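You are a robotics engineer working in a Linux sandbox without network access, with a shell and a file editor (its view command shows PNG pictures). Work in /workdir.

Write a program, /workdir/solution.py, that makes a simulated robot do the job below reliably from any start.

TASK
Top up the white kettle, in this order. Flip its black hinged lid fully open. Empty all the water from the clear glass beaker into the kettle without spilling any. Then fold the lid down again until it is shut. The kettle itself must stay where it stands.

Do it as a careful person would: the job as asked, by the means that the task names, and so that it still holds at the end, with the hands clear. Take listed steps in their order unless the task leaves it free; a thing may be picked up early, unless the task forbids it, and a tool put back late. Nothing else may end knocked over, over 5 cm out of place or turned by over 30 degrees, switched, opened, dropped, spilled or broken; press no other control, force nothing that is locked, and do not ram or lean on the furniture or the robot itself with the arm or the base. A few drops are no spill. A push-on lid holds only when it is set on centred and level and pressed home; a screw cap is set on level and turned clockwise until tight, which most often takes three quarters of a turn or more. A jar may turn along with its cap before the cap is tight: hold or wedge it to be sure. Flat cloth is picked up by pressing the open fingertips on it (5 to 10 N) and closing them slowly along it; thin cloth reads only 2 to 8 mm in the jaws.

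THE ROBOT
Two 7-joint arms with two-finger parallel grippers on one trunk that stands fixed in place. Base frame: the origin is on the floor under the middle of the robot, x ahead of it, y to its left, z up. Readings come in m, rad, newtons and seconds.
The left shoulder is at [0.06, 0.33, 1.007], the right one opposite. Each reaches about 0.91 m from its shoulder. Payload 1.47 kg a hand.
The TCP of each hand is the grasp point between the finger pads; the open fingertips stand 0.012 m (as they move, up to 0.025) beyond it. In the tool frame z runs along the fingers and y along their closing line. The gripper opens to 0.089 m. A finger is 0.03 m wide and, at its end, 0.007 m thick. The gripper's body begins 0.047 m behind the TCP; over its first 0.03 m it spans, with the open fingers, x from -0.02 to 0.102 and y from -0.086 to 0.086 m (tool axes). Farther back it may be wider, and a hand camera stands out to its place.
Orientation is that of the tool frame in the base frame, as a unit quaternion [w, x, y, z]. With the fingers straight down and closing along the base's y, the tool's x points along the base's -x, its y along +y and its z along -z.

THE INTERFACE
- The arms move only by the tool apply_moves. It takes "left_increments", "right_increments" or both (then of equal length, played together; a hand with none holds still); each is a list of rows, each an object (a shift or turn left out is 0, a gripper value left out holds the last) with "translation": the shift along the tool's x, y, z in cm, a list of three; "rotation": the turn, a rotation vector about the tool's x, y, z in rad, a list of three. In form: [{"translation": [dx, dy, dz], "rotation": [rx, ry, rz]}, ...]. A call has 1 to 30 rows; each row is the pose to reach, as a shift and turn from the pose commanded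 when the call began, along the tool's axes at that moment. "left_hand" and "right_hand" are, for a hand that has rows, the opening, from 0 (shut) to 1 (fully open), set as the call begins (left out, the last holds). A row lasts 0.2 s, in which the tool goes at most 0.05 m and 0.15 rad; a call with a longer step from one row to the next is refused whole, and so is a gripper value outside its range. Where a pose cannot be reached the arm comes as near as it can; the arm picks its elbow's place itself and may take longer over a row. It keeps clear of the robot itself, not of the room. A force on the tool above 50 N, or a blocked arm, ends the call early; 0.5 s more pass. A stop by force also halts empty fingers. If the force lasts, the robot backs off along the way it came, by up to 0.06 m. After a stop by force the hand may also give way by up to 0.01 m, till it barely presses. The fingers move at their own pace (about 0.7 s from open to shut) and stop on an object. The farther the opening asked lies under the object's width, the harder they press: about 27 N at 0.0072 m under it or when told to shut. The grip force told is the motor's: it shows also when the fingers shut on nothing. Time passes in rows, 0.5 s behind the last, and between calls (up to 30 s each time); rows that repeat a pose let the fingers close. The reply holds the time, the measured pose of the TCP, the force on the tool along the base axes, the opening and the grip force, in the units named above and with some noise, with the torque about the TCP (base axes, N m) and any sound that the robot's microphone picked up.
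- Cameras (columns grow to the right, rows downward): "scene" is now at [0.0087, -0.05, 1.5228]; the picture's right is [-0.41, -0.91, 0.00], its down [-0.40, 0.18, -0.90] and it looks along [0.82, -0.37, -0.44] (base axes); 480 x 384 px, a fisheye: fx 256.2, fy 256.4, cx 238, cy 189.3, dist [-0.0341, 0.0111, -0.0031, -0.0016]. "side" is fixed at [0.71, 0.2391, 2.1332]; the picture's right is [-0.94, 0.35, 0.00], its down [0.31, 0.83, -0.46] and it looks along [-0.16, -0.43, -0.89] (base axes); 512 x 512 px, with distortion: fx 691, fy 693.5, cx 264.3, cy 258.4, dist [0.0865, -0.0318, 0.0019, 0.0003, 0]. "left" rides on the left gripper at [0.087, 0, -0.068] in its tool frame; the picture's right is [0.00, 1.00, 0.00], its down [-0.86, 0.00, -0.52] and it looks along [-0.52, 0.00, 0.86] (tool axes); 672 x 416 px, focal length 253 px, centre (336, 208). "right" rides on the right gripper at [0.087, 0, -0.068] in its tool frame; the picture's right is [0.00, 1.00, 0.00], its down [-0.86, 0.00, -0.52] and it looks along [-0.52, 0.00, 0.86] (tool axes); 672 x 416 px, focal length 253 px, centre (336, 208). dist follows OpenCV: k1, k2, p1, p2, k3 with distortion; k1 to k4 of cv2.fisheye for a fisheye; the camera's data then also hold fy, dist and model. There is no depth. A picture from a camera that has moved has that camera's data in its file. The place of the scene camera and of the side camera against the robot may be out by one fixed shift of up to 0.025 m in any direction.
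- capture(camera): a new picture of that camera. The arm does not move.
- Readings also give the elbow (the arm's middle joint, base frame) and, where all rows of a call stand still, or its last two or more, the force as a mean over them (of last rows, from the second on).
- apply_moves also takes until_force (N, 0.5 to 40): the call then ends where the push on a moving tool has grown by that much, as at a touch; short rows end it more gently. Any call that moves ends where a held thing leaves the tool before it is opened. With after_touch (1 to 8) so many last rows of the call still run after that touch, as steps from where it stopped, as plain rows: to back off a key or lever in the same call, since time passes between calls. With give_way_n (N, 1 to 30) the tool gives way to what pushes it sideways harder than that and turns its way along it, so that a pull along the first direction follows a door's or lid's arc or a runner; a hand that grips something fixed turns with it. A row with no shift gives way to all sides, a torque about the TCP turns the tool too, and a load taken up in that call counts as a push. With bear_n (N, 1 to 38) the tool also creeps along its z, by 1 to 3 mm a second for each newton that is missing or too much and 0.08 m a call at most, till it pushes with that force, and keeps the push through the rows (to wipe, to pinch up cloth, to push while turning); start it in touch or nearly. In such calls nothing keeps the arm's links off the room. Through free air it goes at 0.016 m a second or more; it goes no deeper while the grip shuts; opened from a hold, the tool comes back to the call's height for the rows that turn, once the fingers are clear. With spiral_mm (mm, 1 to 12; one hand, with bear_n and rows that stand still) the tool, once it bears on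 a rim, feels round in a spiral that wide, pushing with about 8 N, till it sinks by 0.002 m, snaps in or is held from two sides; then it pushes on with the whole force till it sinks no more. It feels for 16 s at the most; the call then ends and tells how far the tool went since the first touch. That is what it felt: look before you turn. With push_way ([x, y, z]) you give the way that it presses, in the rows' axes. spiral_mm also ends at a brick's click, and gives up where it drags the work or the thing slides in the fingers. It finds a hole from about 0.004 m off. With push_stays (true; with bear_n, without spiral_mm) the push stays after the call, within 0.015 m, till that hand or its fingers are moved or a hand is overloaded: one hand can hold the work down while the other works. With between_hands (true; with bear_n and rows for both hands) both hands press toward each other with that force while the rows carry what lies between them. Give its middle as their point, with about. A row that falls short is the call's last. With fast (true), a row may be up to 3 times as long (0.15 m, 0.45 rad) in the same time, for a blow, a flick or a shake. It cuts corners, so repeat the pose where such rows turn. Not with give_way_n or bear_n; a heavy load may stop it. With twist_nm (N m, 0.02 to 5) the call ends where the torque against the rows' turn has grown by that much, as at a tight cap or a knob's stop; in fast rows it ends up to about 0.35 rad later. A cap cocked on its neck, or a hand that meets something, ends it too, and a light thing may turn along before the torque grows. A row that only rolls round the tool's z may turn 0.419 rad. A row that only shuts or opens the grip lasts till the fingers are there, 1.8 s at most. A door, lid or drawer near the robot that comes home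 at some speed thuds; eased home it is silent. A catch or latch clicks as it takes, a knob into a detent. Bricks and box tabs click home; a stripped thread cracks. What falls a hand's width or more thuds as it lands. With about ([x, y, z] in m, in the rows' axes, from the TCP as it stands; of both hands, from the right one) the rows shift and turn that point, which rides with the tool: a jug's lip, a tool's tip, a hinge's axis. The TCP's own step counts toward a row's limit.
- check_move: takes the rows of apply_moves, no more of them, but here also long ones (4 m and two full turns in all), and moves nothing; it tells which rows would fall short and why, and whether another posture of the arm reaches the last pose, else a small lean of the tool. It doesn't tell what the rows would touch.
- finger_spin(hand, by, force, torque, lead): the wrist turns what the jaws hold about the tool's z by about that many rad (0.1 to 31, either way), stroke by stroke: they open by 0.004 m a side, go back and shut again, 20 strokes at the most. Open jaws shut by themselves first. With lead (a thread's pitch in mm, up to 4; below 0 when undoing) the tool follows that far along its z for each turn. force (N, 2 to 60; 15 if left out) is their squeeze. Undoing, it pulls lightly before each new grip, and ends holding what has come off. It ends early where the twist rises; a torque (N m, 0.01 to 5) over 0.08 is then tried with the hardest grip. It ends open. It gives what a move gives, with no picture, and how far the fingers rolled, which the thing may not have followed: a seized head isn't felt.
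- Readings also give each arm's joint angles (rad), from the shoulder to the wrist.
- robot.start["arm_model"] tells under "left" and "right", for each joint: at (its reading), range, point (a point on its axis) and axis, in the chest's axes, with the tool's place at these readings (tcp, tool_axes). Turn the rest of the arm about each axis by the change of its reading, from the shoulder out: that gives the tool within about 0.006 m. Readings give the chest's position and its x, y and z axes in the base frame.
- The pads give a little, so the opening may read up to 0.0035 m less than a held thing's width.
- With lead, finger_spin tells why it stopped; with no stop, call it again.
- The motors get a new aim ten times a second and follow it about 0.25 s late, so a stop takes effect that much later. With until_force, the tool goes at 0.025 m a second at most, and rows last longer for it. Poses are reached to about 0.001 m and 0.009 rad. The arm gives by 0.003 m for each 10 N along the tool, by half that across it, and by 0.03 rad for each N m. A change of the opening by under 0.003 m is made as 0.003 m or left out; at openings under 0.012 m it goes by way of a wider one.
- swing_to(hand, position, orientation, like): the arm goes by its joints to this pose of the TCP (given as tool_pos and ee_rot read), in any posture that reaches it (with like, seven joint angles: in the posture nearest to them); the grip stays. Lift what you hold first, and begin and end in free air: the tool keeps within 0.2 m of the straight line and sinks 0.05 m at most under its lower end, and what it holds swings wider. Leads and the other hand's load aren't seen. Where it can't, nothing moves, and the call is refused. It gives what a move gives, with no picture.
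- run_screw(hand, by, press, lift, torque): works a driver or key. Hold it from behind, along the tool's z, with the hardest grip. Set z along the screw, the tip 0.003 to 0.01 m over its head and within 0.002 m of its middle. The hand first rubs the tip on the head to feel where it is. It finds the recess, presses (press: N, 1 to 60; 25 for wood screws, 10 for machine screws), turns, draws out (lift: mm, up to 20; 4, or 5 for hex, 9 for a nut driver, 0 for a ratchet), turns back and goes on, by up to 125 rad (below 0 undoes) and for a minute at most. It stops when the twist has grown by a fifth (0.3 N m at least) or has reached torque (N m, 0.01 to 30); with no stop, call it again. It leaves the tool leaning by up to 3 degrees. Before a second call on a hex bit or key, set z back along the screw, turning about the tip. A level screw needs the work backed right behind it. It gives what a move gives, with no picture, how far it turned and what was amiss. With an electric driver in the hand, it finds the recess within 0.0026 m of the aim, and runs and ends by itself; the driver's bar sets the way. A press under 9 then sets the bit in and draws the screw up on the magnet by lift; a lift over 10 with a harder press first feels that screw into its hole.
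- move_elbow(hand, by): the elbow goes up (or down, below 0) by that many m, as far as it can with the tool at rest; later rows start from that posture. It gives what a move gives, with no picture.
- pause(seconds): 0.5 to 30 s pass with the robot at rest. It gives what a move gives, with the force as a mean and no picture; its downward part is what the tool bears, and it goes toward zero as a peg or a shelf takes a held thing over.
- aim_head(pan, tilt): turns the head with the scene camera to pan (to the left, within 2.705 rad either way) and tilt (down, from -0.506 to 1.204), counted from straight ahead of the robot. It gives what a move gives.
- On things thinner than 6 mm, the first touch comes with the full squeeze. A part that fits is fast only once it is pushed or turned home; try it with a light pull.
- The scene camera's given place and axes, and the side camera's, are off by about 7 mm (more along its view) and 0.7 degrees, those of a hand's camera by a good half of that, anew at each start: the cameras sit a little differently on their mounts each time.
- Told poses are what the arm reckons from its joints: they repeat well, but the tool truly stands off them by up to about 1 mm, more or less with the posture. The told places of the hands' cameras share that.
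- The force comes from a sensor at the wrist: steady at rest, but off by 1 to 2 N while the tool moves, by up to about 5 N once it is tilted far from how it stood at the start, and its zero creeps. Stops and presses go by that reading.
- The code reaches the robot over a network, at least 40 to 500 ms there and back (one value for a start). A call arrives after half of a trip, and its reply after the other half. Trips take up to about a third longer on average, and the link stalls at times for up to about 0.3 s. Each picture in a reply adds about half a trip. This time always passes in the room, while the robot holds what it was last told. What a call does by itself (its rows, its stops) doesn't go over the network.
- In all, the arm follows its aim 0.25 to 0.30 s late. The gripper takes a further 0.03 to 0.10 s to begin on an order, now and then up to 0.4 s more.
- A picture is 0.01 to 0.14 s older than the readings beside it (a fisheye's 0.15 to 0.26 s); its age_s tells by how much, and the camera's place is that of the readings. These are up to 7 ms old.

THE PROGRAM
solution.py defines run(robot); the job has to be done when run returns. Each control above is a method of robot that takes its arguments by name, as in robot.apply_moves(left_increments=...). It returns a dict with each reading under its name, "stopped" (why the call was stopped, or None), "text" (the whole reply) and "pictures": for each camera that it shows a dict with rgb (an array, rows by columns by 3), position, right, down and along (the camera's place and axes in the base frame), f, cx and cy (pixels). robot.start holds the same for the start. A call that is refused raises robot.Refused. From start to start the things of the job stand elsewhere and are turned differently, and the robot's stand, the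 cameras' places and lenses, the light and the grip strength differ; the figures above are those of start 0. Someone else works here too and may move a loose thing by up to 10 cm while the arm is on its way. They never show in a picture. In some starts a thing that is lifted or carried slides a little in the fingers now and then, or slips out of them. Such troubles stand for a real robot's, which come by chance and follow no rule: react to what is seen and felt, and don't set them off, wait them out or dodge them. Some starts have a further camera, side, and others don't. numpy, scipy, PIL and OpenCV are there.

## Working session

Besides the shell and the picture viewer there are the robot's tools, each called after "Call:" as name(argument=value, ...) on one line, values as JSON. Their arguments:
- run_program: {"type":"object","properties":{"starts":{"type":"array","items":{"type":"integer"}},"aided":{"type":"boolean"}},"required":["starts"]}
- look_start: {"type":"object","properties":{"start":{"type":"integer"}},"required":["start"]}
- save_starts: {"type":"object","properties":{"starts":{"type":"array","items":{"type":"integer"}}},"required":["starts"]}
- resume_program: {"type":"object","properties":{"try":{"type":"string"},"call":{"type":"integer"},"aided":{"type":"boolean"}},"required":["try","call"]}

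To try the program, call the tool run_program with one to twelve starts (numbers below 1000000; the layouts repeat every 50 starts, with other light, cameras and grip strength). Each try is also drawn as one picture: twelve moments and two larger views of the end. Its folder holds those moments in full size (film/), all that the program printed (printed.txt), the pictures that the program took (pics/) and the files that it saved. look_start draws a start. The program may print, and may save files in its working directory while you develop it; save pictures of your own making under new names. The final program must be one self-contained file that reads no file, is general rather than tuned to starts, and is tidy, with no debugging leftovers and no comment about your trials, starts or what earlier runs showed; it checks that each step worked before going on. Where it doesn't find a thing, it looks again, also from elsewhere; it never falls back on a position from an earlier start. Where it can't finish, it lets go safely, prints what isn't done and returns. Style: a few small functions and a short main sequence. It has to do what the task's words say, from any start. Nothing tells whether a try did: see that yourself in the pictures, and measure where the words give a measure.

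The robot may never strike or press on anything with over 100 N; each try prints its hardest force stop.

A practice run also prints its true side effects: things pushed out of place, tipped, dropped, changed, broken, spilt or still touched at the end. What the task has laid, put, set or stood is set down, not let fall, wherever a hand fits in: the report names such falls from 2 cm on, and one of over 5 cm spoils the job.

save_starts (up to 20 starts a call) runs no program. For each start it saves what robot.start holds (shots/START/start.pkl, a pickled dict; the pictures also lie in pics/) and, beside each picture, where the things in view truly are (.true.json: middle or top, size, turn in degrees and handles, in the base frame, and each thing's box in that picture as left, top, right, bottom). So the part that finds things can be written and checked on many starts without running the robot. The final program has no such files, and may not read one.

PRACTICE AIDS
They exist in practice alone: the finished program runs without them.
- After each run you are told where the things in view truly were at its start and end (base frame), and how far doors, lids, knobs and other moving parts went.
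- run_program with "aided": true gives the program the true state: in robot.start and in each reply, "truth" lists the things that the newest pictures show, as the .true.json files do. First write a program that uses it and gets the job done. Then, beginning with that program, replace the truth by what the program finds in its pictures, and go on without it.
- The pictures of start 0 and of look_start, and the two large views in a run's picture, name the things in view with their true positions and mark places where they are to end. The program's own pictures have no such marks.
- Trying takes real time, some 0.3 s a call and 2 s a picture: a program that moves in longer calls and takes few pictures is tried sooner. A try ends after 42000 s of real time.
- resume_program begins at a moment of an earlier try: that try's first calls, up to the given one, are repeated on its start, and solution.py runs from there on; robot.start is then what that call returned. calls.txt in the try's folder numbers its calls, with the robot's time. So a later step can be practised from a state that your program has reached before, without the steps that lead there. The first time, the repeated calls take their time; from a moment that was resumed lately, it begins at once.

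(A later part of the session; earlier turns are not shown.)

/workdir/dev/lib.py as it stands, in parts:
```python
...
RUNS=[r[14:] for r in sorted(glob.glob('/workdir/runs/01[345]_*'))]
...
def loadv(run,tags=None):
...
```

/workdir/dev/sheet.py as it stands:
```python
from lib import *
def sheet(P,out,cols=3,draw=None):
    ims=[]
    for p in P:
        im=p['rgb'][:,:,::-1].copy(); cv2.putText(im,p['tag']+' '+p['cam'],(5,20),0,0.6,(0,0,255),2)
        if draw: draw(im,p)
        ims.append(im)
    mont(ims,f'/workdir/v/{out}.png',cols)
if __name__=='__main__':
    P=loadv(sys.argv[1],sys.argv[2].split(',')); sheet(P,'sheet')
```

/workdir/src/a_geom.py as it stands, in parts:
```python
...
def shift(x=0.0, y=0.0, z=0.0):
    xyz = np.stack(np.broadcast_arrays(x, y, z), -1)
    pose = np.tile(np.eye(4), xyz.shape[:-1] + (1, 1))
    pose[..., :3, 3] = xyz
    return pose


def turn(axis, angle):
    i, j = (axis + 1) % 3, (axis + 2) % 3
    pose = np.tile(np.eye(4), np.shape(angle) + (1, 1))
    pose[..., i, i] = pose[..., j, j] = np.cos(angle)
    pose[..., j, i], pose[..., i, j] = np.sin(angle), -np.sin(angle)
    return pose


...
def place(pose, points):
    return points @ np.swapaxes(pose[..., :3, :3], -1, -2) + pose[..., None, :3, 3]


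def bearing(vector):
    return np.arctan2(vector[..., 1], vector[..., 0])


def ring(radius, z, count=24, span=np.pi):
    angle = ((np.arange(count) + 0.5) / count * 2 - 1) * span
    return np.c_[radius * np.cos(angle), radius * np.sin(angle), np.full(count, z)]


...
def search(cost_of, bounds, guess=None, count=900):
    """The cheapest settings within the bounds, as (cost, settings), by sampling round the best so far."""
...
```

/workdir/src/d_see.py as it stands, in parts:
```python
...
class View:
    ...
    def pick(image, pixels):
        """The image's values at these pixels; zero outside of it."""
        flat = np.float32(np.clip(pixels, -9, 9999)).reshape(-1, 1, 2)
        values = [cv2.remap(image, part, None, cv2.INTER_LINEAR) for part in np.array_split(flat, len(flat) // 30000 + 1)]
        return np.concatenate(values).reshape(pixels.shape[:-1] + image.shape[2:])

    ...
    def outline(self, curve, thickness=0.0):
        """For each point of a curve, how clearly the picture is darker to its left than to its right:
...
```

View /workdir/v/a.png

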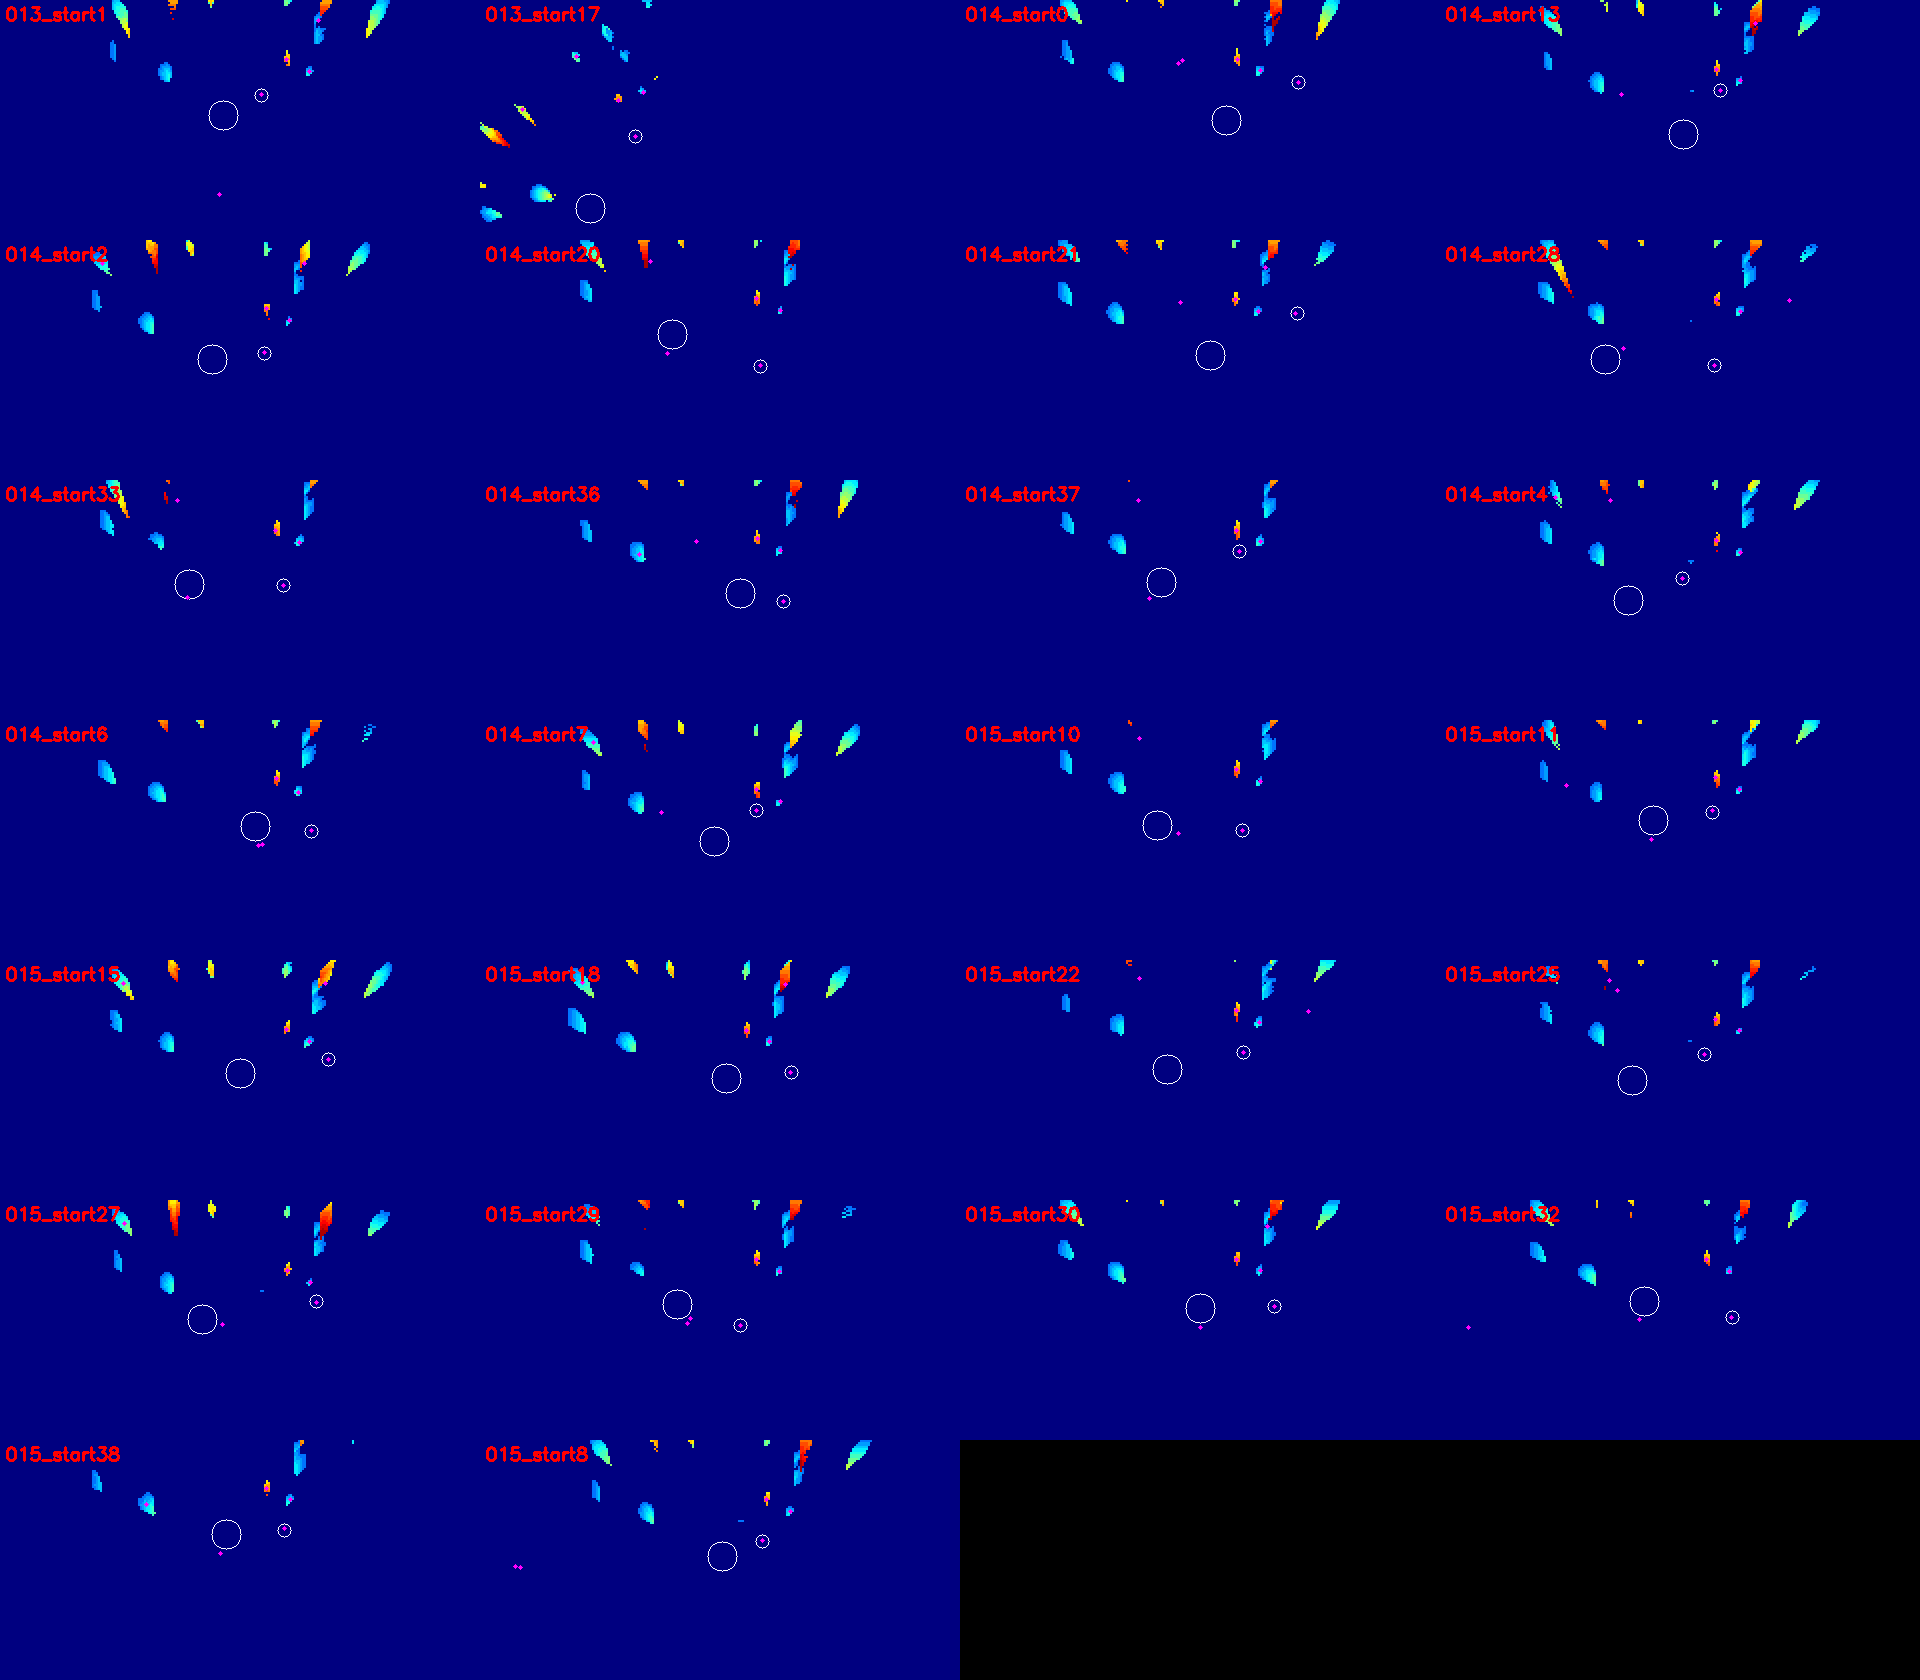

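```bash
cd /workdir/dev && export OMP_NUM_THREADS=1 && python - <<'E'
from sheet import *
Q=[]
for run in ['015_start8','015_start38','015_start22','015_start11']:
    P=loadv(run,['lifted','carried','first','tipped','back']); Q+=[p for p in P if p['tag'] in('carried','first','tipped')]
sheet(Q,'a')
E
```

```text
(no output)
```

View /workdir/v/a.png

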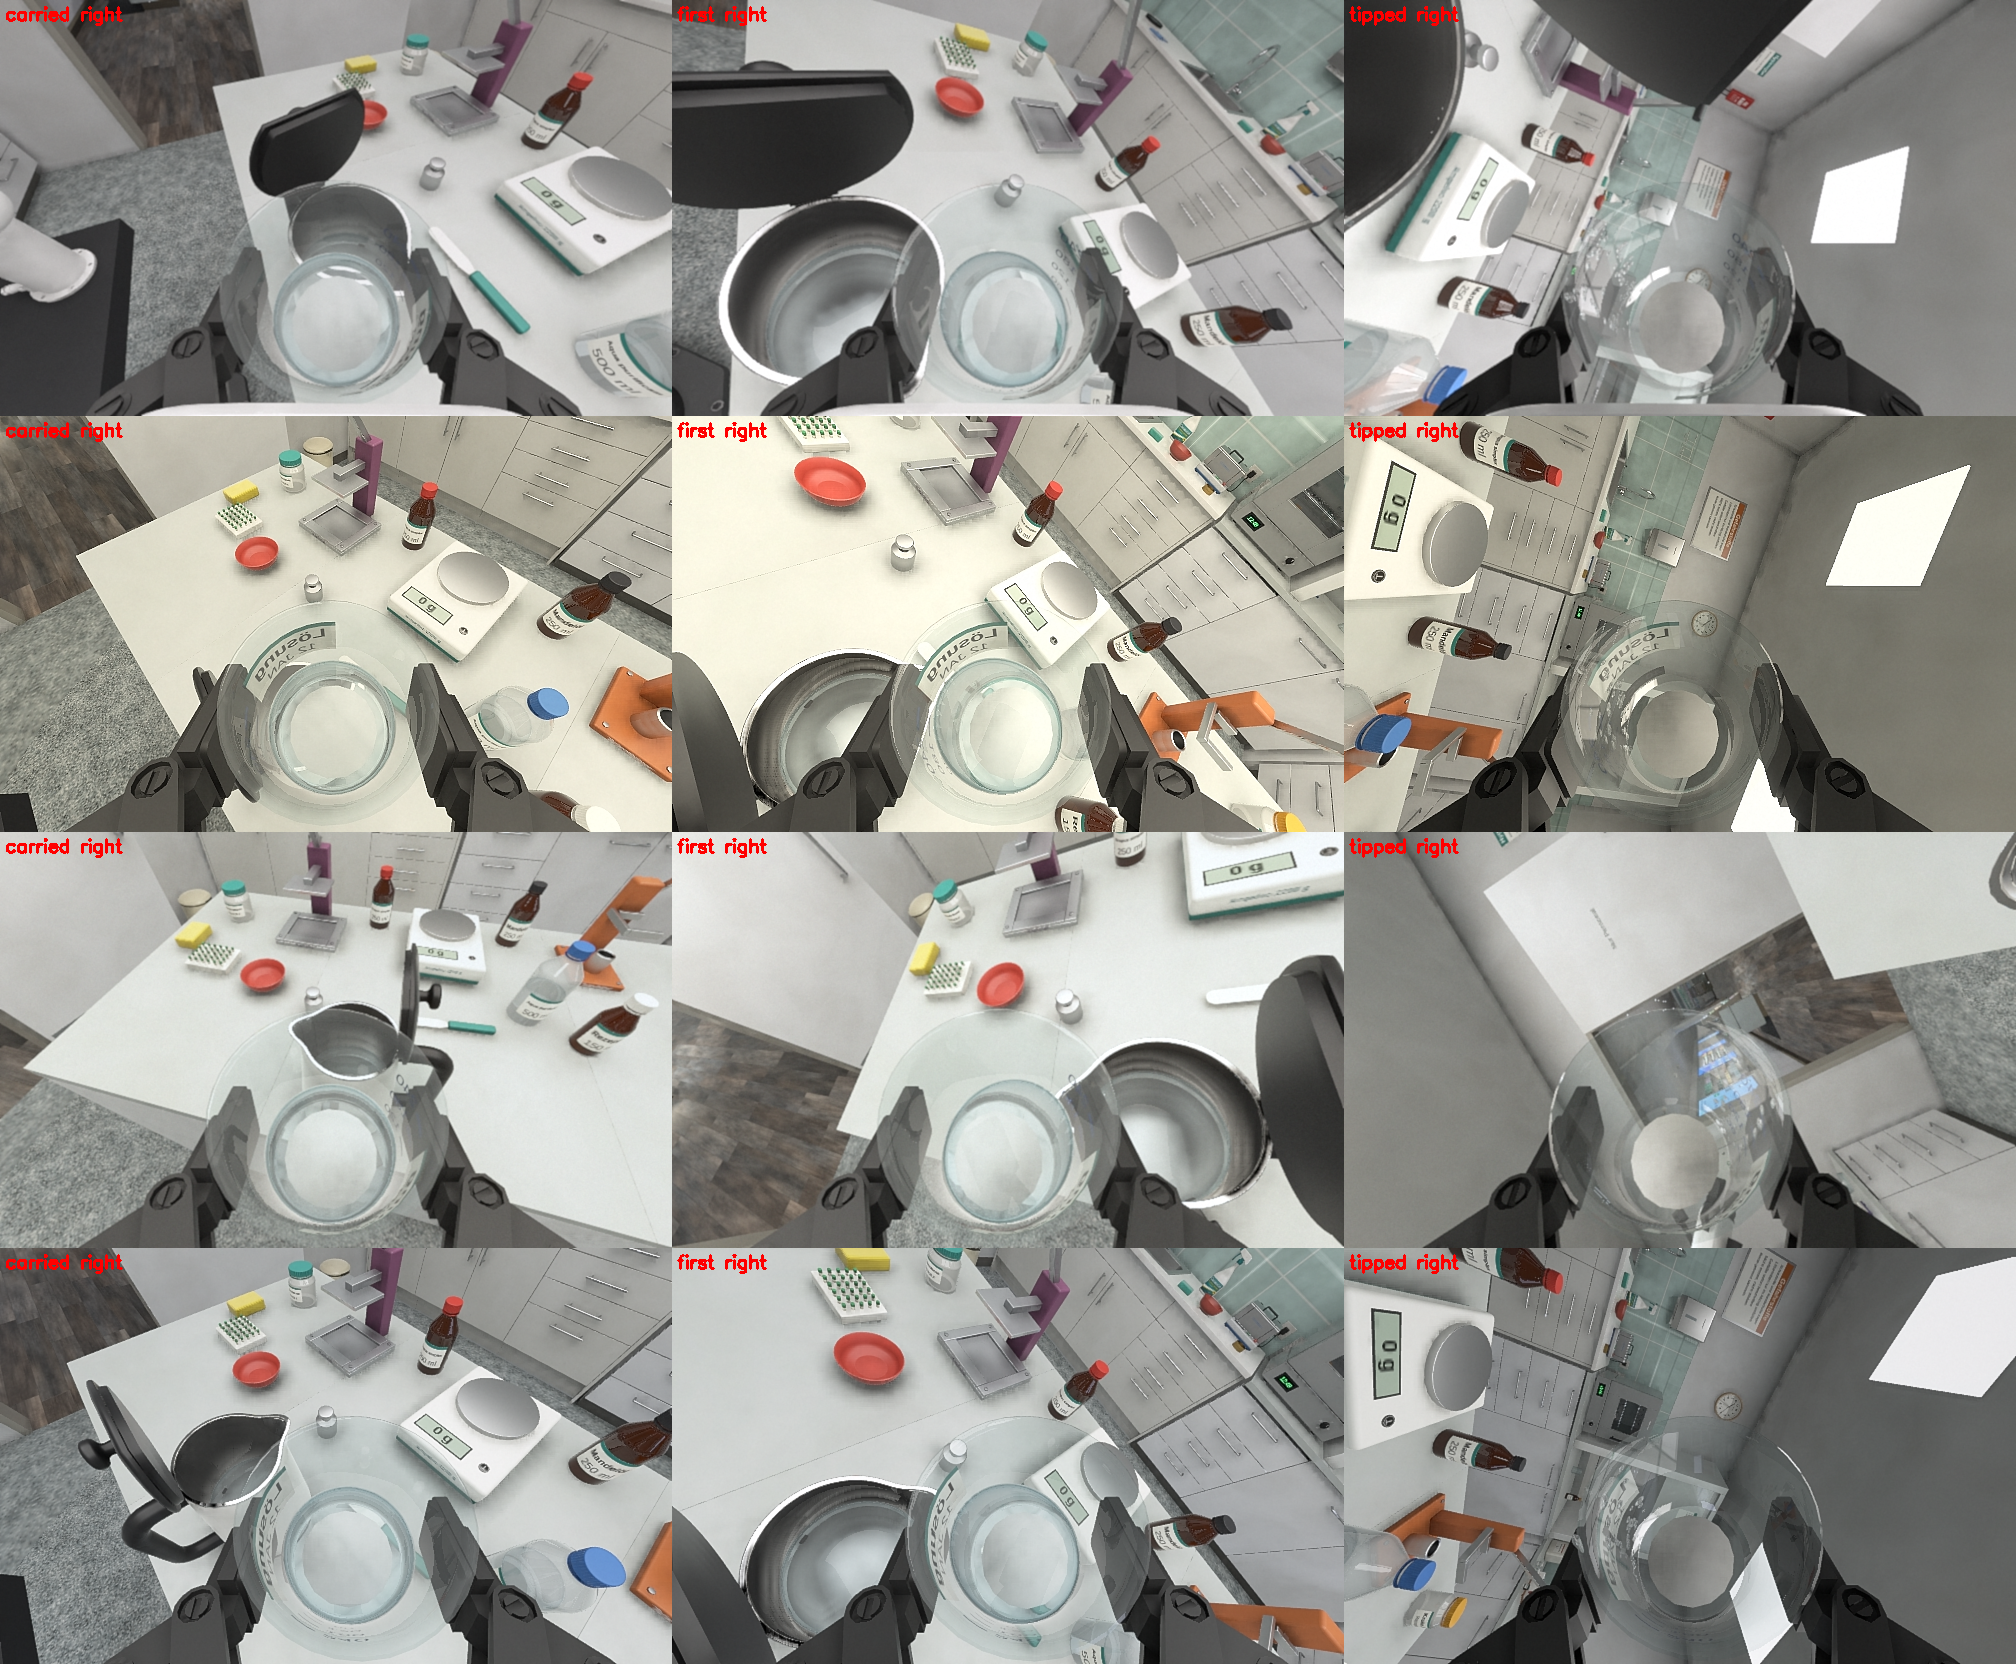

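```bash
cd /workdir/dev && export OMP_NUM_THREADS=1 && cat > tin.py <<'E'
from sheet import *
import matplotlib
E
python - <<'E'
from sheet import *
R=np.arange(0.022,0.04,0.0005); out={}
for run in RUNS:
    P=loadv(run,['at beaker','lifted','carried','first','tipped','back']); a=P[0]
    if a['tag']!='at beaker': continue
    v=a['view']; fw=v.tool[:3,2]; B=shift(*a['B'][:3,3])@turn(Z,bearing(fw)); grip=np.linalg.inv(B)@v.tool
    s=''
    for p in P:
        v=p['view']; b=v.tool@np.linalg.inv(grip); t=p['T']['glass beaker']; off=(np.linalg.inv(b)@np.r_[t['centre'],1])[:3]+[0,0,0.046]
        if p['tag'] in('carried','back'): s+=' %s %s %s'%(p['tag'],(off*1000).round(),{k:t[k] for k in t if k not in('name','centre','size','box','yaw')})
        if np.abs(off).max()<0.0015:
            for nm,z in(('rim',0),('base',-0.088)):
                out.setdefault((p['tag'],nm),[]).append([v.outline(place(b,ring(r,z,96))).mean()+0.12 for r in R])
    print(run,s)
print(R*1000)
for k,v in out.items(): print(k,len(v),(np.mean(v,0)*100).round().astype(int))
E
```

```text
013_start1  carried [-1. -0.  0.] {'tilt': 0, 'foot_top_z': [1.193, 1.285]} back [-0. -1. -0.] {'tilt': 0, 'foot_top_z': [0.909, 1.002]}
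013_start17  carried [-1. -1. -1.] {'tilt': 0, 'foot_top_z': [1.229, 1.322]} back [-0.  0. -0.] {'tilt': 0, 'foot_top_z': [0.91, 1.003]}
014_start0  carried [0. 1. 0.] {'tilt': 0, 'foot_top_z': [1.182, 1.275]} back [-0.  1. -3.] {'tilt': 1, 'foot_top_z': [0.909, 1.002]}
014_start13  carried [-1.  3. -1.] {'tilt': 1, 'foot_top_z': [1.206, 1.3]} back [ 0.  2. -1.] {'tilt': 1, 'foot_top_z': [0.91, 1.003]}
014_start2  carried [-1. -1. -0.] {'tilt': 0, 'foot_top_z': [1.164, 1.256]} back [ 0. -1.  0.] {'tilt': 0, 'foot_top_z': [0.911, 1.003]}
014_start20  carried [-0.  1. -6.] {'tilt': 1, 'foot_top_z': [1.218, 1.312]} back [ -1.   1. -13.] {'tilt': 1, 'foot_top_z': [0.9, 0.994]}
014_start21  carried [-0. -1.  0.] {'tilt': 0, 'foot_top_z': [1.117, 1.21]} back [-0. -2. -1.] {'tilt': 1, 'foot_top_z': [0.911, 1.004]}
014_start28  carried [ 0. -1. -0.] {'tilt': 0, 'foot_top_z': [1.219, 1.311]} back [-0. -1. -0.] {'tilt': 0, 'foot_top_z': [0.912, 1.004]}
014_start33  carried [0. 0. 0.] {'tilt': 0, 'foot_top_z': [1.123, 1.215]} back [ 0. -2. -0.] {'tilt': 0, 'foot_top_z': [0.912, 1.005]}
014_start36  carried [-1.  3. -1.] {'tilt': 2, 'foot_top_z': [1.132, 1.227]} back [-2.  3. -5.] {'tilt': 2, 'foot_top_z': [0.907, 1.002]}
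014_start37  carried [ 0. -0.  0.] {'tilt': 0, 'foot_top_z': [1.156, 1.249]} back [ 1. -1. -0.] {'tilt': 0, 'foot_top_z': [0.912, 1.004]}
014_start4  carried [ 0. -2.  0.] {'tilt': 0, 'foot_top_z': [1.128, 1.22]} back [-0. -1.  0.] {'tilt': 0, 'foot_top_z': [0.911, 1.004]}
014_start6  carried [ 1.  0. -4.] {'tilt': 1, 'foot_top_z': [1.144, 1.237]} back [ -0.   0. -10.] {'tilt': 2, 'foot_top_z': [0.901, 0.995]}
014_start7  carried [-0. -1. -0.] {'tilt': 0, 'foot_top_z': [1.142, 1.234]} back [ 1. -1. -1.] {'tilt': 0, 'foot_top_z': [0.911, 1.004]}
015_start10  carried [1. 1. 0.] {'tilt': 0, 'foot_top_z': [1.118, 1.21]} back [-0.  1.  0.] {'tilt': 0, 'foot_top_z': [0.918, 1.01]}
015_start11  carried [1. 2. 1.] {'tilt': 0, 'foot_top_z': [1.166, 1.259]} back [0. 3. 1.] {'tilt': 0, 'foot_top_z': [0.921, 1.013]}
015_start15  carried [-0. -0.  0.] {'tilt': 0, 'foot_top_z': [1.178, 1.271]} back [-0. -1.  0.] {'tilt': 0, 'foot_top_z': [0.92, 1.012]}
015_start18  carried [ 0.  3. -1.] {'tilt': 0, 'foot_top_z': [1.215, 1.307]} back [-0.  3. -1.] {'tilt': 1, 'foot_top_z': [0.919, 1.013]}
015_start22  carried [ 0. -1. -0.] {'tilt': 0, 'foot_top_z': [1.178, 1.27]} back [ 0. -1.  0.] {'tilt': 0, 'foot_top_z': [0.92, 1.012]}
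015_start25  carried [-1.  3. -1.] {'tilt': 1, 'foot_top_z': [1.141, 1.234]} back [-3.  3. -2.] {'tilt': 3, 'foot_top_z': [0.915, 1.012]}
015_start27  carried [ 0.  0. -0.] {'tilt': 0, 'foot_top_z': [1.228, 1.321]} back [ 1. -0. -1.] {'tilt': 0, 'foot_top_z': [0.919, 1.012]}
015_start29 
015_start30  carried [ 1.  2. -1.] {'tilt': 1, 'foot_top_z': [1.227, 1.32]} back [ 1.  2. -1.] {'tilt': 0, 'foot_top_z': [0.921, 1.013]}
015_start32 
015_start38  carried [  2.   4. -16.] {'tilt': 0, 'foot_top_z': [1.212, 1.304]} back [ -3.   4. -20.] {'tilt': 1, 'foot_top_z': [0.915, 1.009]}
015_start8  carried [-2.  0. -2.] {'tilt': 2, 'foot_top_z': [1.133, 1.229]} back [-12.   1. -11.] {'tilt': 7, 'foot_top_z': [0.905, 1.008]}
[22.  22.5 23.  23.5 24.  24.5 25.  25.5 26.  26.5 27.  27.5 28.  28.5 29.  29.5 30.  30.5 31.  31.5 32.  32.5 33.  33.5 34.  34.5 35.  35.5 36.  36.5 37.  37.5 38.  38.5 39.
 39.5]
('at beaker', 'rim') 26 [-6 -5 -4 -4 -3 -3 -3 -2 -2 -2 -2 -2  0  0 -1  0  1  1  1  3  5  6  7  8  9 11 13 14 15 14 13 11  9  7  6  5]
('at beaker', 'base') 26 [-14 -15 -17 -18 -21 -23 -26 -27 -27 -27 -27 -27 -26 -26 -24 -22 -17 -13 -10  -7  -6  -7  -9 -12 -14 -16 -17 -17 -17 -16 -14 -12  -9  -6  -4  -1]
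('lifted', 'rim') 18 [-3 -2  0  1  2  2  2  2  2  2  1  2  2  2  2  2  2  2  3  5  6  8  9 10 11 12 14 14 14 13 12 11  9  8  7  6]
('lifted', 'base') 18 [-11 -12 -14 -16 -18 -21 -22 -23 -23 -24 -24 -24 -24 -24 -23 -20 -17 -14 -12 -11 -11 -10 -11 -12 -13 -13 -13 -14 -14 -13 -12 -11  -9  -6  -4  -1]
('carried', 'rim') 13 [-3 -2 -2 -1  0  1  1  1  1  1  1  1  1  0  0  0  0  2  4  6  6  7  7  8  8  8 10 10  8  6  7  8  7  6  5  4]
('carried', 'base') 13 [ -8  -8  -8  -9  -9 -11 -13 -16 -19 -21 -24 -25 -25 -24 -22 -19 -17 -15 -14 -14 -16 -17 -18 -19 -19 -17 -15 -13 -11  -9  -6  -3   0   2   4   5]
('back', 'rim') 11 [-4 -3 -1  0  2  3  3  3  3  2  2  3  3  2  2  2  1  2  4  5  6  7  8  9 10 11 13 13 13 13 13 11  9  6  5  4]
('back', 'base') 11 [-10 -12 -15 -18 -21 -25 -28 -29 -28 -27 -26 -24 -23 -21 -18 -15 -14 -14 -13 -12 -12 -12 -12 -12 -13 -13 -12 -12 -12 -11  -9  -8  -5  -2   1   3]
('first', 'rim') 4 [-8 -7 -4  0  3  4  4  4  3  3  2  1  1  1  0  0  0  0  3  5  5  5  8  8  9 10 12 11 10  8  6  6  5  5  4  3]
('first', 'base') 4 [ -3  -2  -3  -4  -5  -7 -10 -11 -12 -14 -17 -20 -22 -22 -22 -22 -20 -16 -11  -8  -8  -8  -7  -7  -6  -6  -7  -7  -7  -6  -4  -2   0   2   3   3]
('tipped', 'rim') 3 [-3 -3 -2 -1  0  2  2  1  0  1  2  2  3  2  3  3  3  5  5  3  2  0  3  2  1  2  4  3  2  1  3  5  6  6  5  4]
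('tipped', 'base') 3 [ -8  -9 -10 -11 -15 -22 -28 -27 -22 -17 -16 -15 -13 -11  -9  -7  -2   4   9   8   4  -1  -3  -2   0   1   0  -1  -3  -6  -8  -8  -8  -7  -6  -5]
('first again', 'rim') 4 [-7 -6 -3  0  3  4  4  4  4  3  2  1  2  2  1  0 -1 -1  3  6  4  5  8  8  8  9 12 11  9  7  7  7  5  5  4  3]
('first again', 'base') 4 [-12 -13 -15 -16 -17 -20 -21 -19 -15 -14 -14 -15 -16 -17 -19 -20 -21 -20 -20 -19 -19 -17 -14  -9  -5  -1   3   6   8   8   6   4   1  -1  -2  -2]
```

```bash
cd /workdir/dev && export OMP_NUM_THREADS=1 && cat > tin.py <<'E'
from sheet import *
def fit_grip(view, grip, eps=0.004, blur=1.2, wb=0.5, rr=0.0352):
    down, right = np.gradient(cv2.GaussianBlur(view.colour[..., 0], (0, 0), blur))
    slope = right + 1j * down
    grain = slope ** 2 / (np.abs(slope) ** 2 + eps ** 2) * view.clear
    grain = np.float32(np.dstack([grain.real, grain.imag]))

    def held(settings):
        return view.tool @ np.linalg.inv(grip) @ shift(*settings[:3]) @ turn(Y, settings[3])

    def along(curve):
        pixels = view.pixels(curve)[0]
        way = np.gradient(pixels, axis=-2) @ [1, 1j]
        return -((view.pick(grain, pixels) @ [1, 1j]) * (np.abs(way) / way) ** 2).real.mean(-1)

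    def cost_of(settings):
        beaker = held(settings)
        return -along(place(beaker, ring(rr, 0, 90))) - wb * along(place(beaker, ring(0.025, -0.088, 40)))

    cost, best = search(cost_of, [(-0.015, 0.015), (-0.006, 0.006), (-0.03, 0.005), (-0.2, 0.2)], np.zeros(4), 12000)
    return -cost, held(best), best
if __name__=='__main__':
  E=[];Q=[]
  for run in RUNS:
    P=loadv(run,['at beaker','lifted','carried','first','back']); a=P[0]
    if a['tag']!='at beaker': continue
    v=a['view']; fw=v.tool[:3,2]; B=shift(*a['B'][:3,3])@turn(Z,bearing(fw)); grip=np.linalg.inv(B)@v.tool
    s=''
    for p in P[1:]:
        v=p['view']; t=p['T']['glass beaker']; m,b,x=fit_grip(v,grip); off=(np.linalg.inv(b)@np.r_[t['centre'],1])[:3]+[0,0,0.046]; E.append(off); p['b']=b
        s+=' |%s %.2f %s %.0f/%d'%(p['tag'][:2],m,(off*1000).round().astype(int),np.degrees(x[3]),t['tilt'])
        if np.abs(off).max()>0.005: Q.append(p)
    print(run,s)
  print(np.mean(E,0)*1000,np.std(E,0)*1000,len(Q),len(E))
  def draw(im,p):
    for c in(ring(0.035,0,30),ring(0.025,-0.088,16)):
        for u in p['view'].pixels(place(p['b'],c))[0]: cv2.circle(im,(int(u[0]),int(u[1])),1,(0,0,255),-1)
  sheet(Q[:12],'a',draw=draw)
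E
time python tin.py
```

```text
013_start1  |li 0.52 [-12   3  26] -11/0 |ca 0.64 [-13   4  14] -4/0 |ba 0.53 [-12   4  25] -10/0
013_start17  |li 0.55 [-16  -5  20] -4/1 |ca 0.60 [-17   1  19] -4/0 |ba 0.57 [-15  -5  22] -7/0
014_start0  |li 0.66 [ 1  1 -1] 8/0 |ca 0.69 [-4  1  3] -0/0 |ba 0.64 [-10  -2   8] -11/1
014_start13  |li 0.54 [-12   1  30] -11/0 |ca 0.65 [-14   3  29] -4/1 |ba 0.53 [-14  -1  21] -8/1
014_start2  |li 0.71 [-2 -1 -1] 0/0 |ca 0.70 [-2  1  1] 8/0 |ba 0.69 [-1 -1 -1] 0/0
014_start20  |li 0.76 [-5  0 -1] -3/0 |ca 0.73 [-7  1  3] -2/1 |ba 0.80 [-4 -1 -1] -4/1
014_start21  |li 0.67 [-2  0  2] 3/0 |ca 0.65 [-9 -5  9] -5/0 |ba 0.65 [-2 -2  1] 1/1
014_start28  |li 0.65 [-3 -2  0] -2/0 |ca 0.69 [-9  2  7] -5/0 |ba 0.51 [-5 -1 -5] 3/0
014_start33  |li 0.80 [-6 -4  1] -3/0 |ca 0.77 [-5  0  1] -2/0 |ba 0.74 [-7 -6  2] -2/0
014_start36  |li 0.70 [ 2  1 -1] 8/0 |ca 0.74 [0 1 0] 8/2 |ba 0.69 [ 3  1 -7] -8/2
014_start37  |li 0.61 [ 4  0 -6] -7/0 |ca 0.49 [-13  -2   7] -11/0 |ba 0.60 [-10  -6  12] -7/0
014_start4  |li 0.63 [-10   0  26] -11/0 |ca 0.72 [-7 -3  6] -1/0 |ba 0.65 [-7  1  4] -1/0
014_start6  |li 0.58 [ 3  1 -6] -6/0 |ca 0.68 [-5  2  4] -2/1 |ba 0.71 [ 3  0 -8] -7/2
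014_start7  |li 0.62 [-8  4 27] -3/0 |ca 0.69 [-5  2  3] 1/0 |ba 0.67 [ 3  0 -4] -4/0
015_start10  |li 0.79 [-2 -1 -1] -1/0 |ca 0.86 [-4 -1  0] -3/0 |fi 0.70 [-6 -4  3] -3/25 |fi 0.77 [-4 -2  1] 1/25 |ba 0.96 [-2 -1 -1] -0/0
015_start11  |li 0.69 [ 1  1 -1] 10/0 |ca 0.64 [-9  0  8] -4/0 |fi 0.63 [0 3 1] 10/25 |fi 0.79 [ 0  0 -2] -0/25 |ba 0.86 [ 0  1 -2] 0/0
015_start15  |li 0.82 [-4 -3  3] -2/0 |ca 0.57 [-7  4 31] -11/0 |fi 0.64 [ 1 -4 -5] -2/25 |fi 0.73 [ 1 -1 -1] -0/25 |ba 0.94 [ 0 -1  0] 0/0
015_start18  |li 0.72 [-1  0  1] 4/0 |ca 0.58 [1 0 0] 5/0 |fi 0.58 [-7 -4  7] -6/25 |fi 0.63 [0 0 1] 1/25 |ba 0.83 [0 0 1] -1/1
015_start22  |li 0.71 [ 1  0 -3] -3/0 |ca 0.71 [ 3  0 -5] -5/0 |fi 0.62 [-10  -6  14] -11/25 |fi 0.70 [ 1  0 -1] 0/25 |ba 0.91 [ 0  0 -1] 0/0
015_start25  |li 0.61 [-6  6 29] 5/0 |ca 0.59 [-6  6 27] 11/1 |fi 0.55 [-5  3 26] 11/25 |fi 0.63 [-1  0  1] -0/25 |ba 0.71 [-1  1 -1] -3/3
015_start27  |li 0.75 [-3  0  2] 3/0 |ca 0.63 [-10   5  29] -11/0 |fi 0.68 [-5 -3  0] -0/25 |fi 0.66 [-9  3 30] -9/25 |ba 0.90 [-1  1 -1] -0/0
015_start29  |li 0.76 [-2 -1 -1] 1/0
015_start30  |li 0.70 [-2  1  1] 3/0 |ca 0.66 [2 0 0] 7/1 |fi 0.67 [-1  1  0] 4/25 |fi 0.74 [ 0  0 -2] -0/25 |ba 0.90 [ 0  1 -2] -0/0
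015_start32  |li 0.72 [-4 -3  2] -3/0
015_start38  |li 0.73 [-4  1  1] 4/0 |ca 0.61 [-8 10 10] -3/0 |fi 0.62 [ -2   7 -15] 6/25 |fi 0.63 [-1  2  1] 3/25 |ba 0.76 [-2  2 -2] -1/1
015_start8  |li 0.74 [-1  0 -1] -1/0 |ca 0.75 [ 2  0 -1] 6/2 |fi 0.68 [ 0 -1 -1] 4/25 |fi 0.74 [-3  0  1] -0/25 |ba 0.68 [-2  0  2] 9/7
[-3.99   0.125  5.076] [ 4.874  2.71  10.518] 42 94
real	0m22.845s
user	0m19.815s
sys	0m2.269s
```

View /workdir/v/a.png

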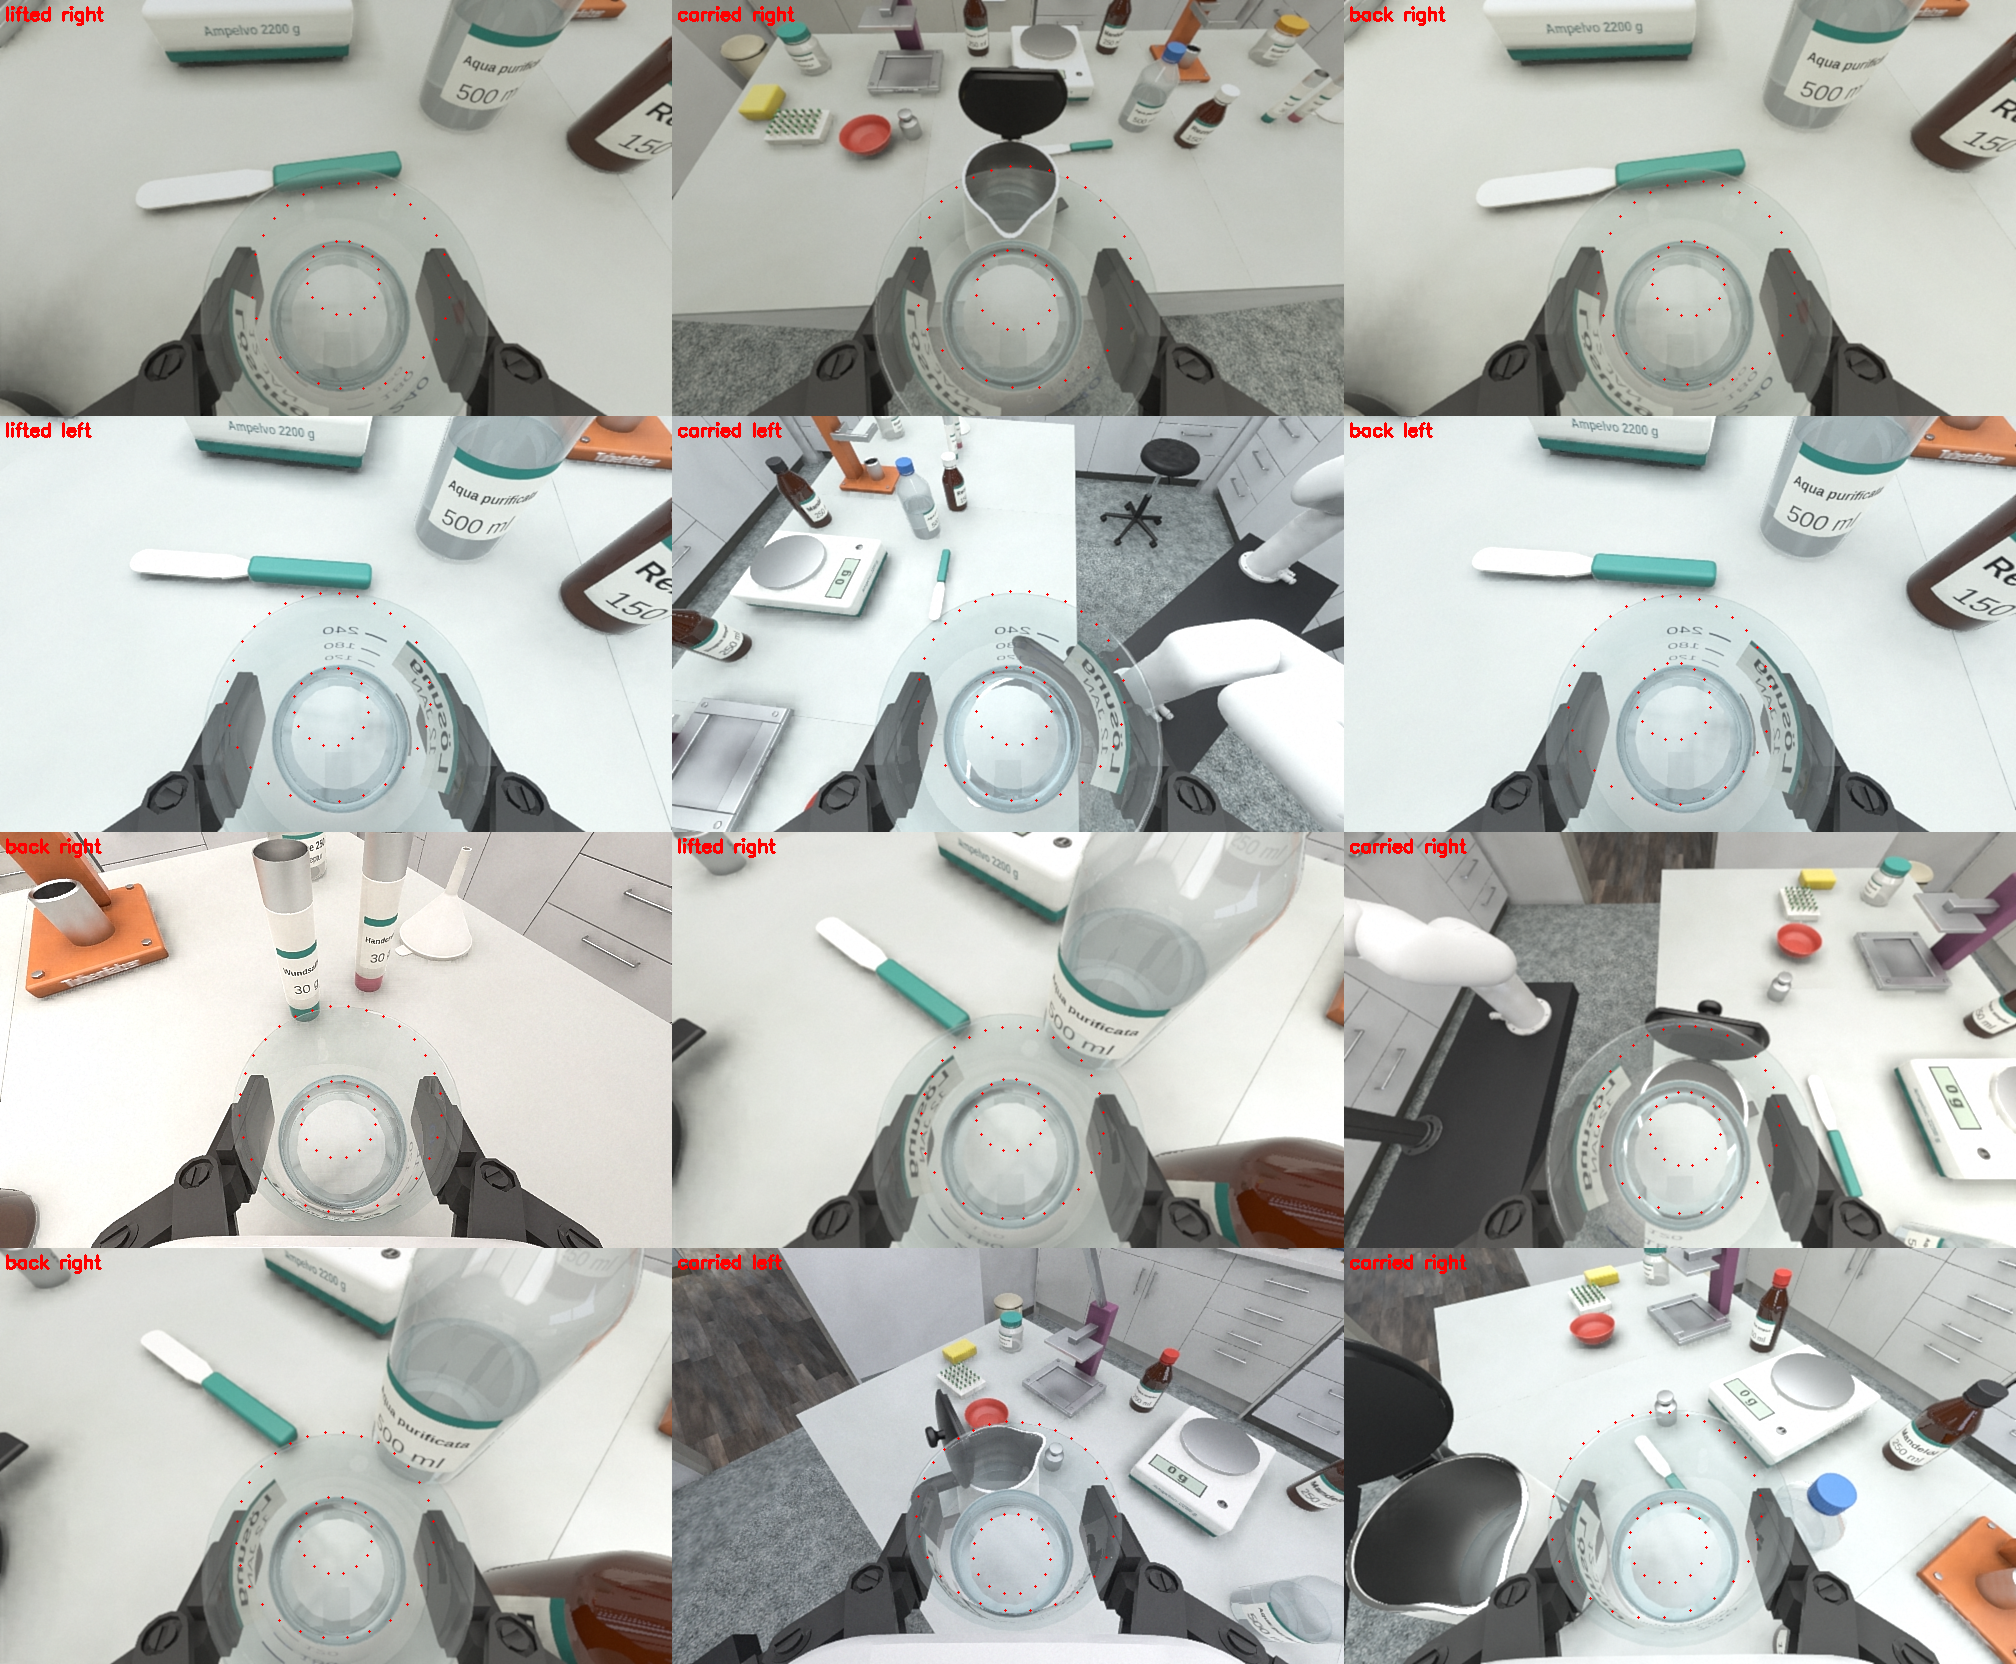

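```bash
cd /workdir/dev && export OMP_NUM_THREADS=1 && cat > tin.py <<'E'
from sheet import *
def fit_grip(view, grip, eps=0.004, blur=1.2, wb=0.3, wo=0.5, rr=0.0352):
    down, right = np.gradient(cv2.GaussianBlur(view.colour[..., 0], (0, 0), blur))
    slope = right + 1j * down
    grain = slope ** 2 / (np.abs(slope) ** 2 + eps ** 2)
    grain = np.float32(np.dstack([grain.real, grain.imag]))

    def held(settings):
        return view.tool @ np.linalg.inv(grip) @ shift(*settings[:3])

    def along(curve):
        pixels = view.pixels(curve)[0]
        way = np.gradient(pixels, axis=-2) @ [1, 1j]
        return -((view.pick(grain, pixels) @ [1, 1j]) * (np.abs(way) / way) ** 2).real.mean(-1)

    def cost_of(settings):
        beaker = held(settings)
        return -along(place(beaker, ring(rr, 0, 90,2.4)))+wo*along(place(beaker, ring(rr+0.0025, 0, 90,2.4))) - wb * along(place(beaker, ring(0.025, -0.088, 40)))

    cost, best = search(cost_of, [(-0.005, 0.005), (-0.005, 0.005), (-0.03, 0.004)], np.zeros(3), 5000)
    return -cost, held(best), best
if __name__=='__main__':
  D=[]
  for run in RUNS:
    P=loadv(run,['at beaker','lifted','carried','first','back']); a=P[0]
    if a['tag']!='at beaker': continue
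    v=a['view']; fw=v.tool[:3,2]; B=shift(*a['B'][:3,3])@turn(Z,bearing(fw)); grip=np.linalg.inv(B)@v.tool
    D+=[(run,p,grip) for p in P[1:]]
  for kw in(dict(),dict(wb=0),dict(wo=0),dict(wo=1),dict(eps=0.002),dict(eps=0.008),dict(blur=0.8),dict(blur=1.8,eps=0.002)):
    E=[];Q=[];s=''
    for run,p,grip in D:
        v=p['view']; t=p['T']['glass beaker']; m,b,x=fit_grip(v,grip,**kw); off=(np.linalg.inv(b)@np.r_[t['centre'],1])[:3]+[0,0,0.046]; E.append(np.r_[off*1000,m]); p['b']=b
        if np.abs(off).max()>0.004: Q.append(p); s+=' |%s %s %.2f %s'%(run[9:],p['tag'][:2],m,(off*1000).round().astype(int))
    print(kw,np.median(E,0),np.std(E,0),np.min(E,0)[3],len(Q),len(E),s)
E
time python tin.py
```

```text
{} [-0.222  0.088 -1.328  0.82 ] [1.234 0.999 1.465 0.124] 0.5315668996036261 2 94  |27 fi 0.62 [2 0 9] |8 ba 0.53 [-7  3  6]
{'wb': 0} [-0.213  0.147 -1.258  0.731] [1.307 0.996 1.495 0.102] 0.42858464918947187 2 94  |27 fi 0.57 [3 1 9] |8 ba 0.50 [-7  3  6]
{'wo': 0} [-0.353  0.135 -1.332  0.855] [1.308 1.12  2.196 0.115] 0.5431724974367178 3 94  |33 ca 0.78 [-5  0  1] |27 ca 0.69 [ 0  5 17] |8 ba 0.67 [-7  3  6]
{'wo': 1} [-0.137  0.102 -1.394  0.838] [1.308 1.066 1.41  0.142] 0.4128653196856411 5 94  |20 ba 0.75 [ 0 -1 -5] |7 ca 0.59 [-2  1 -4] |27 fi 0.60 [3 0 8] |38 fi 0.59 [ 2  5 -5] |8 ba 0.41 [-7 -1  4]
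{'eps': 0.002} [-0.34   0.054 -1.311  0.868] [1.3   0.999 0.899 0.127] 0.5932179224920751 2 94  |27 fi 0.66 [-5 -3  0] |8 ba 0.59 [-7 -1  4]
{'eps': 0.008} [-0.175  0.147 -1.293  0.74 ] [1.352 0.99  1.79  0.112] 0.46928442941775206 3 94  |27 ca 0.59 [ 4  1 10] |27 fi 0.59 [4 0 9] |8 ba 0.47 [-7  3  6]
{'blur': 0.8} [-0.285  0.127 -1.332  0.835] [1.203 0.989 1.002 0.114] 0.5023354029699666 2 94  |33 ba 0.76 [-2 -4 -1] |8 ba 0.50 [-7  3  6]
{'blur': 1.8, 'eps': 0.002} [-0.484  0.184 -1.35   0.864] [1.455 1.144 1.411 0.141] 0.5718318011979298 3 94  |33 ba 0.90 [-2 -4 -2] |38 fi 0.61 [ 2  5 -6] |8 ba 0.59 [-10   0   8]
real	1m53.771s
user	1m39.198s
sys	0m12.111s
```

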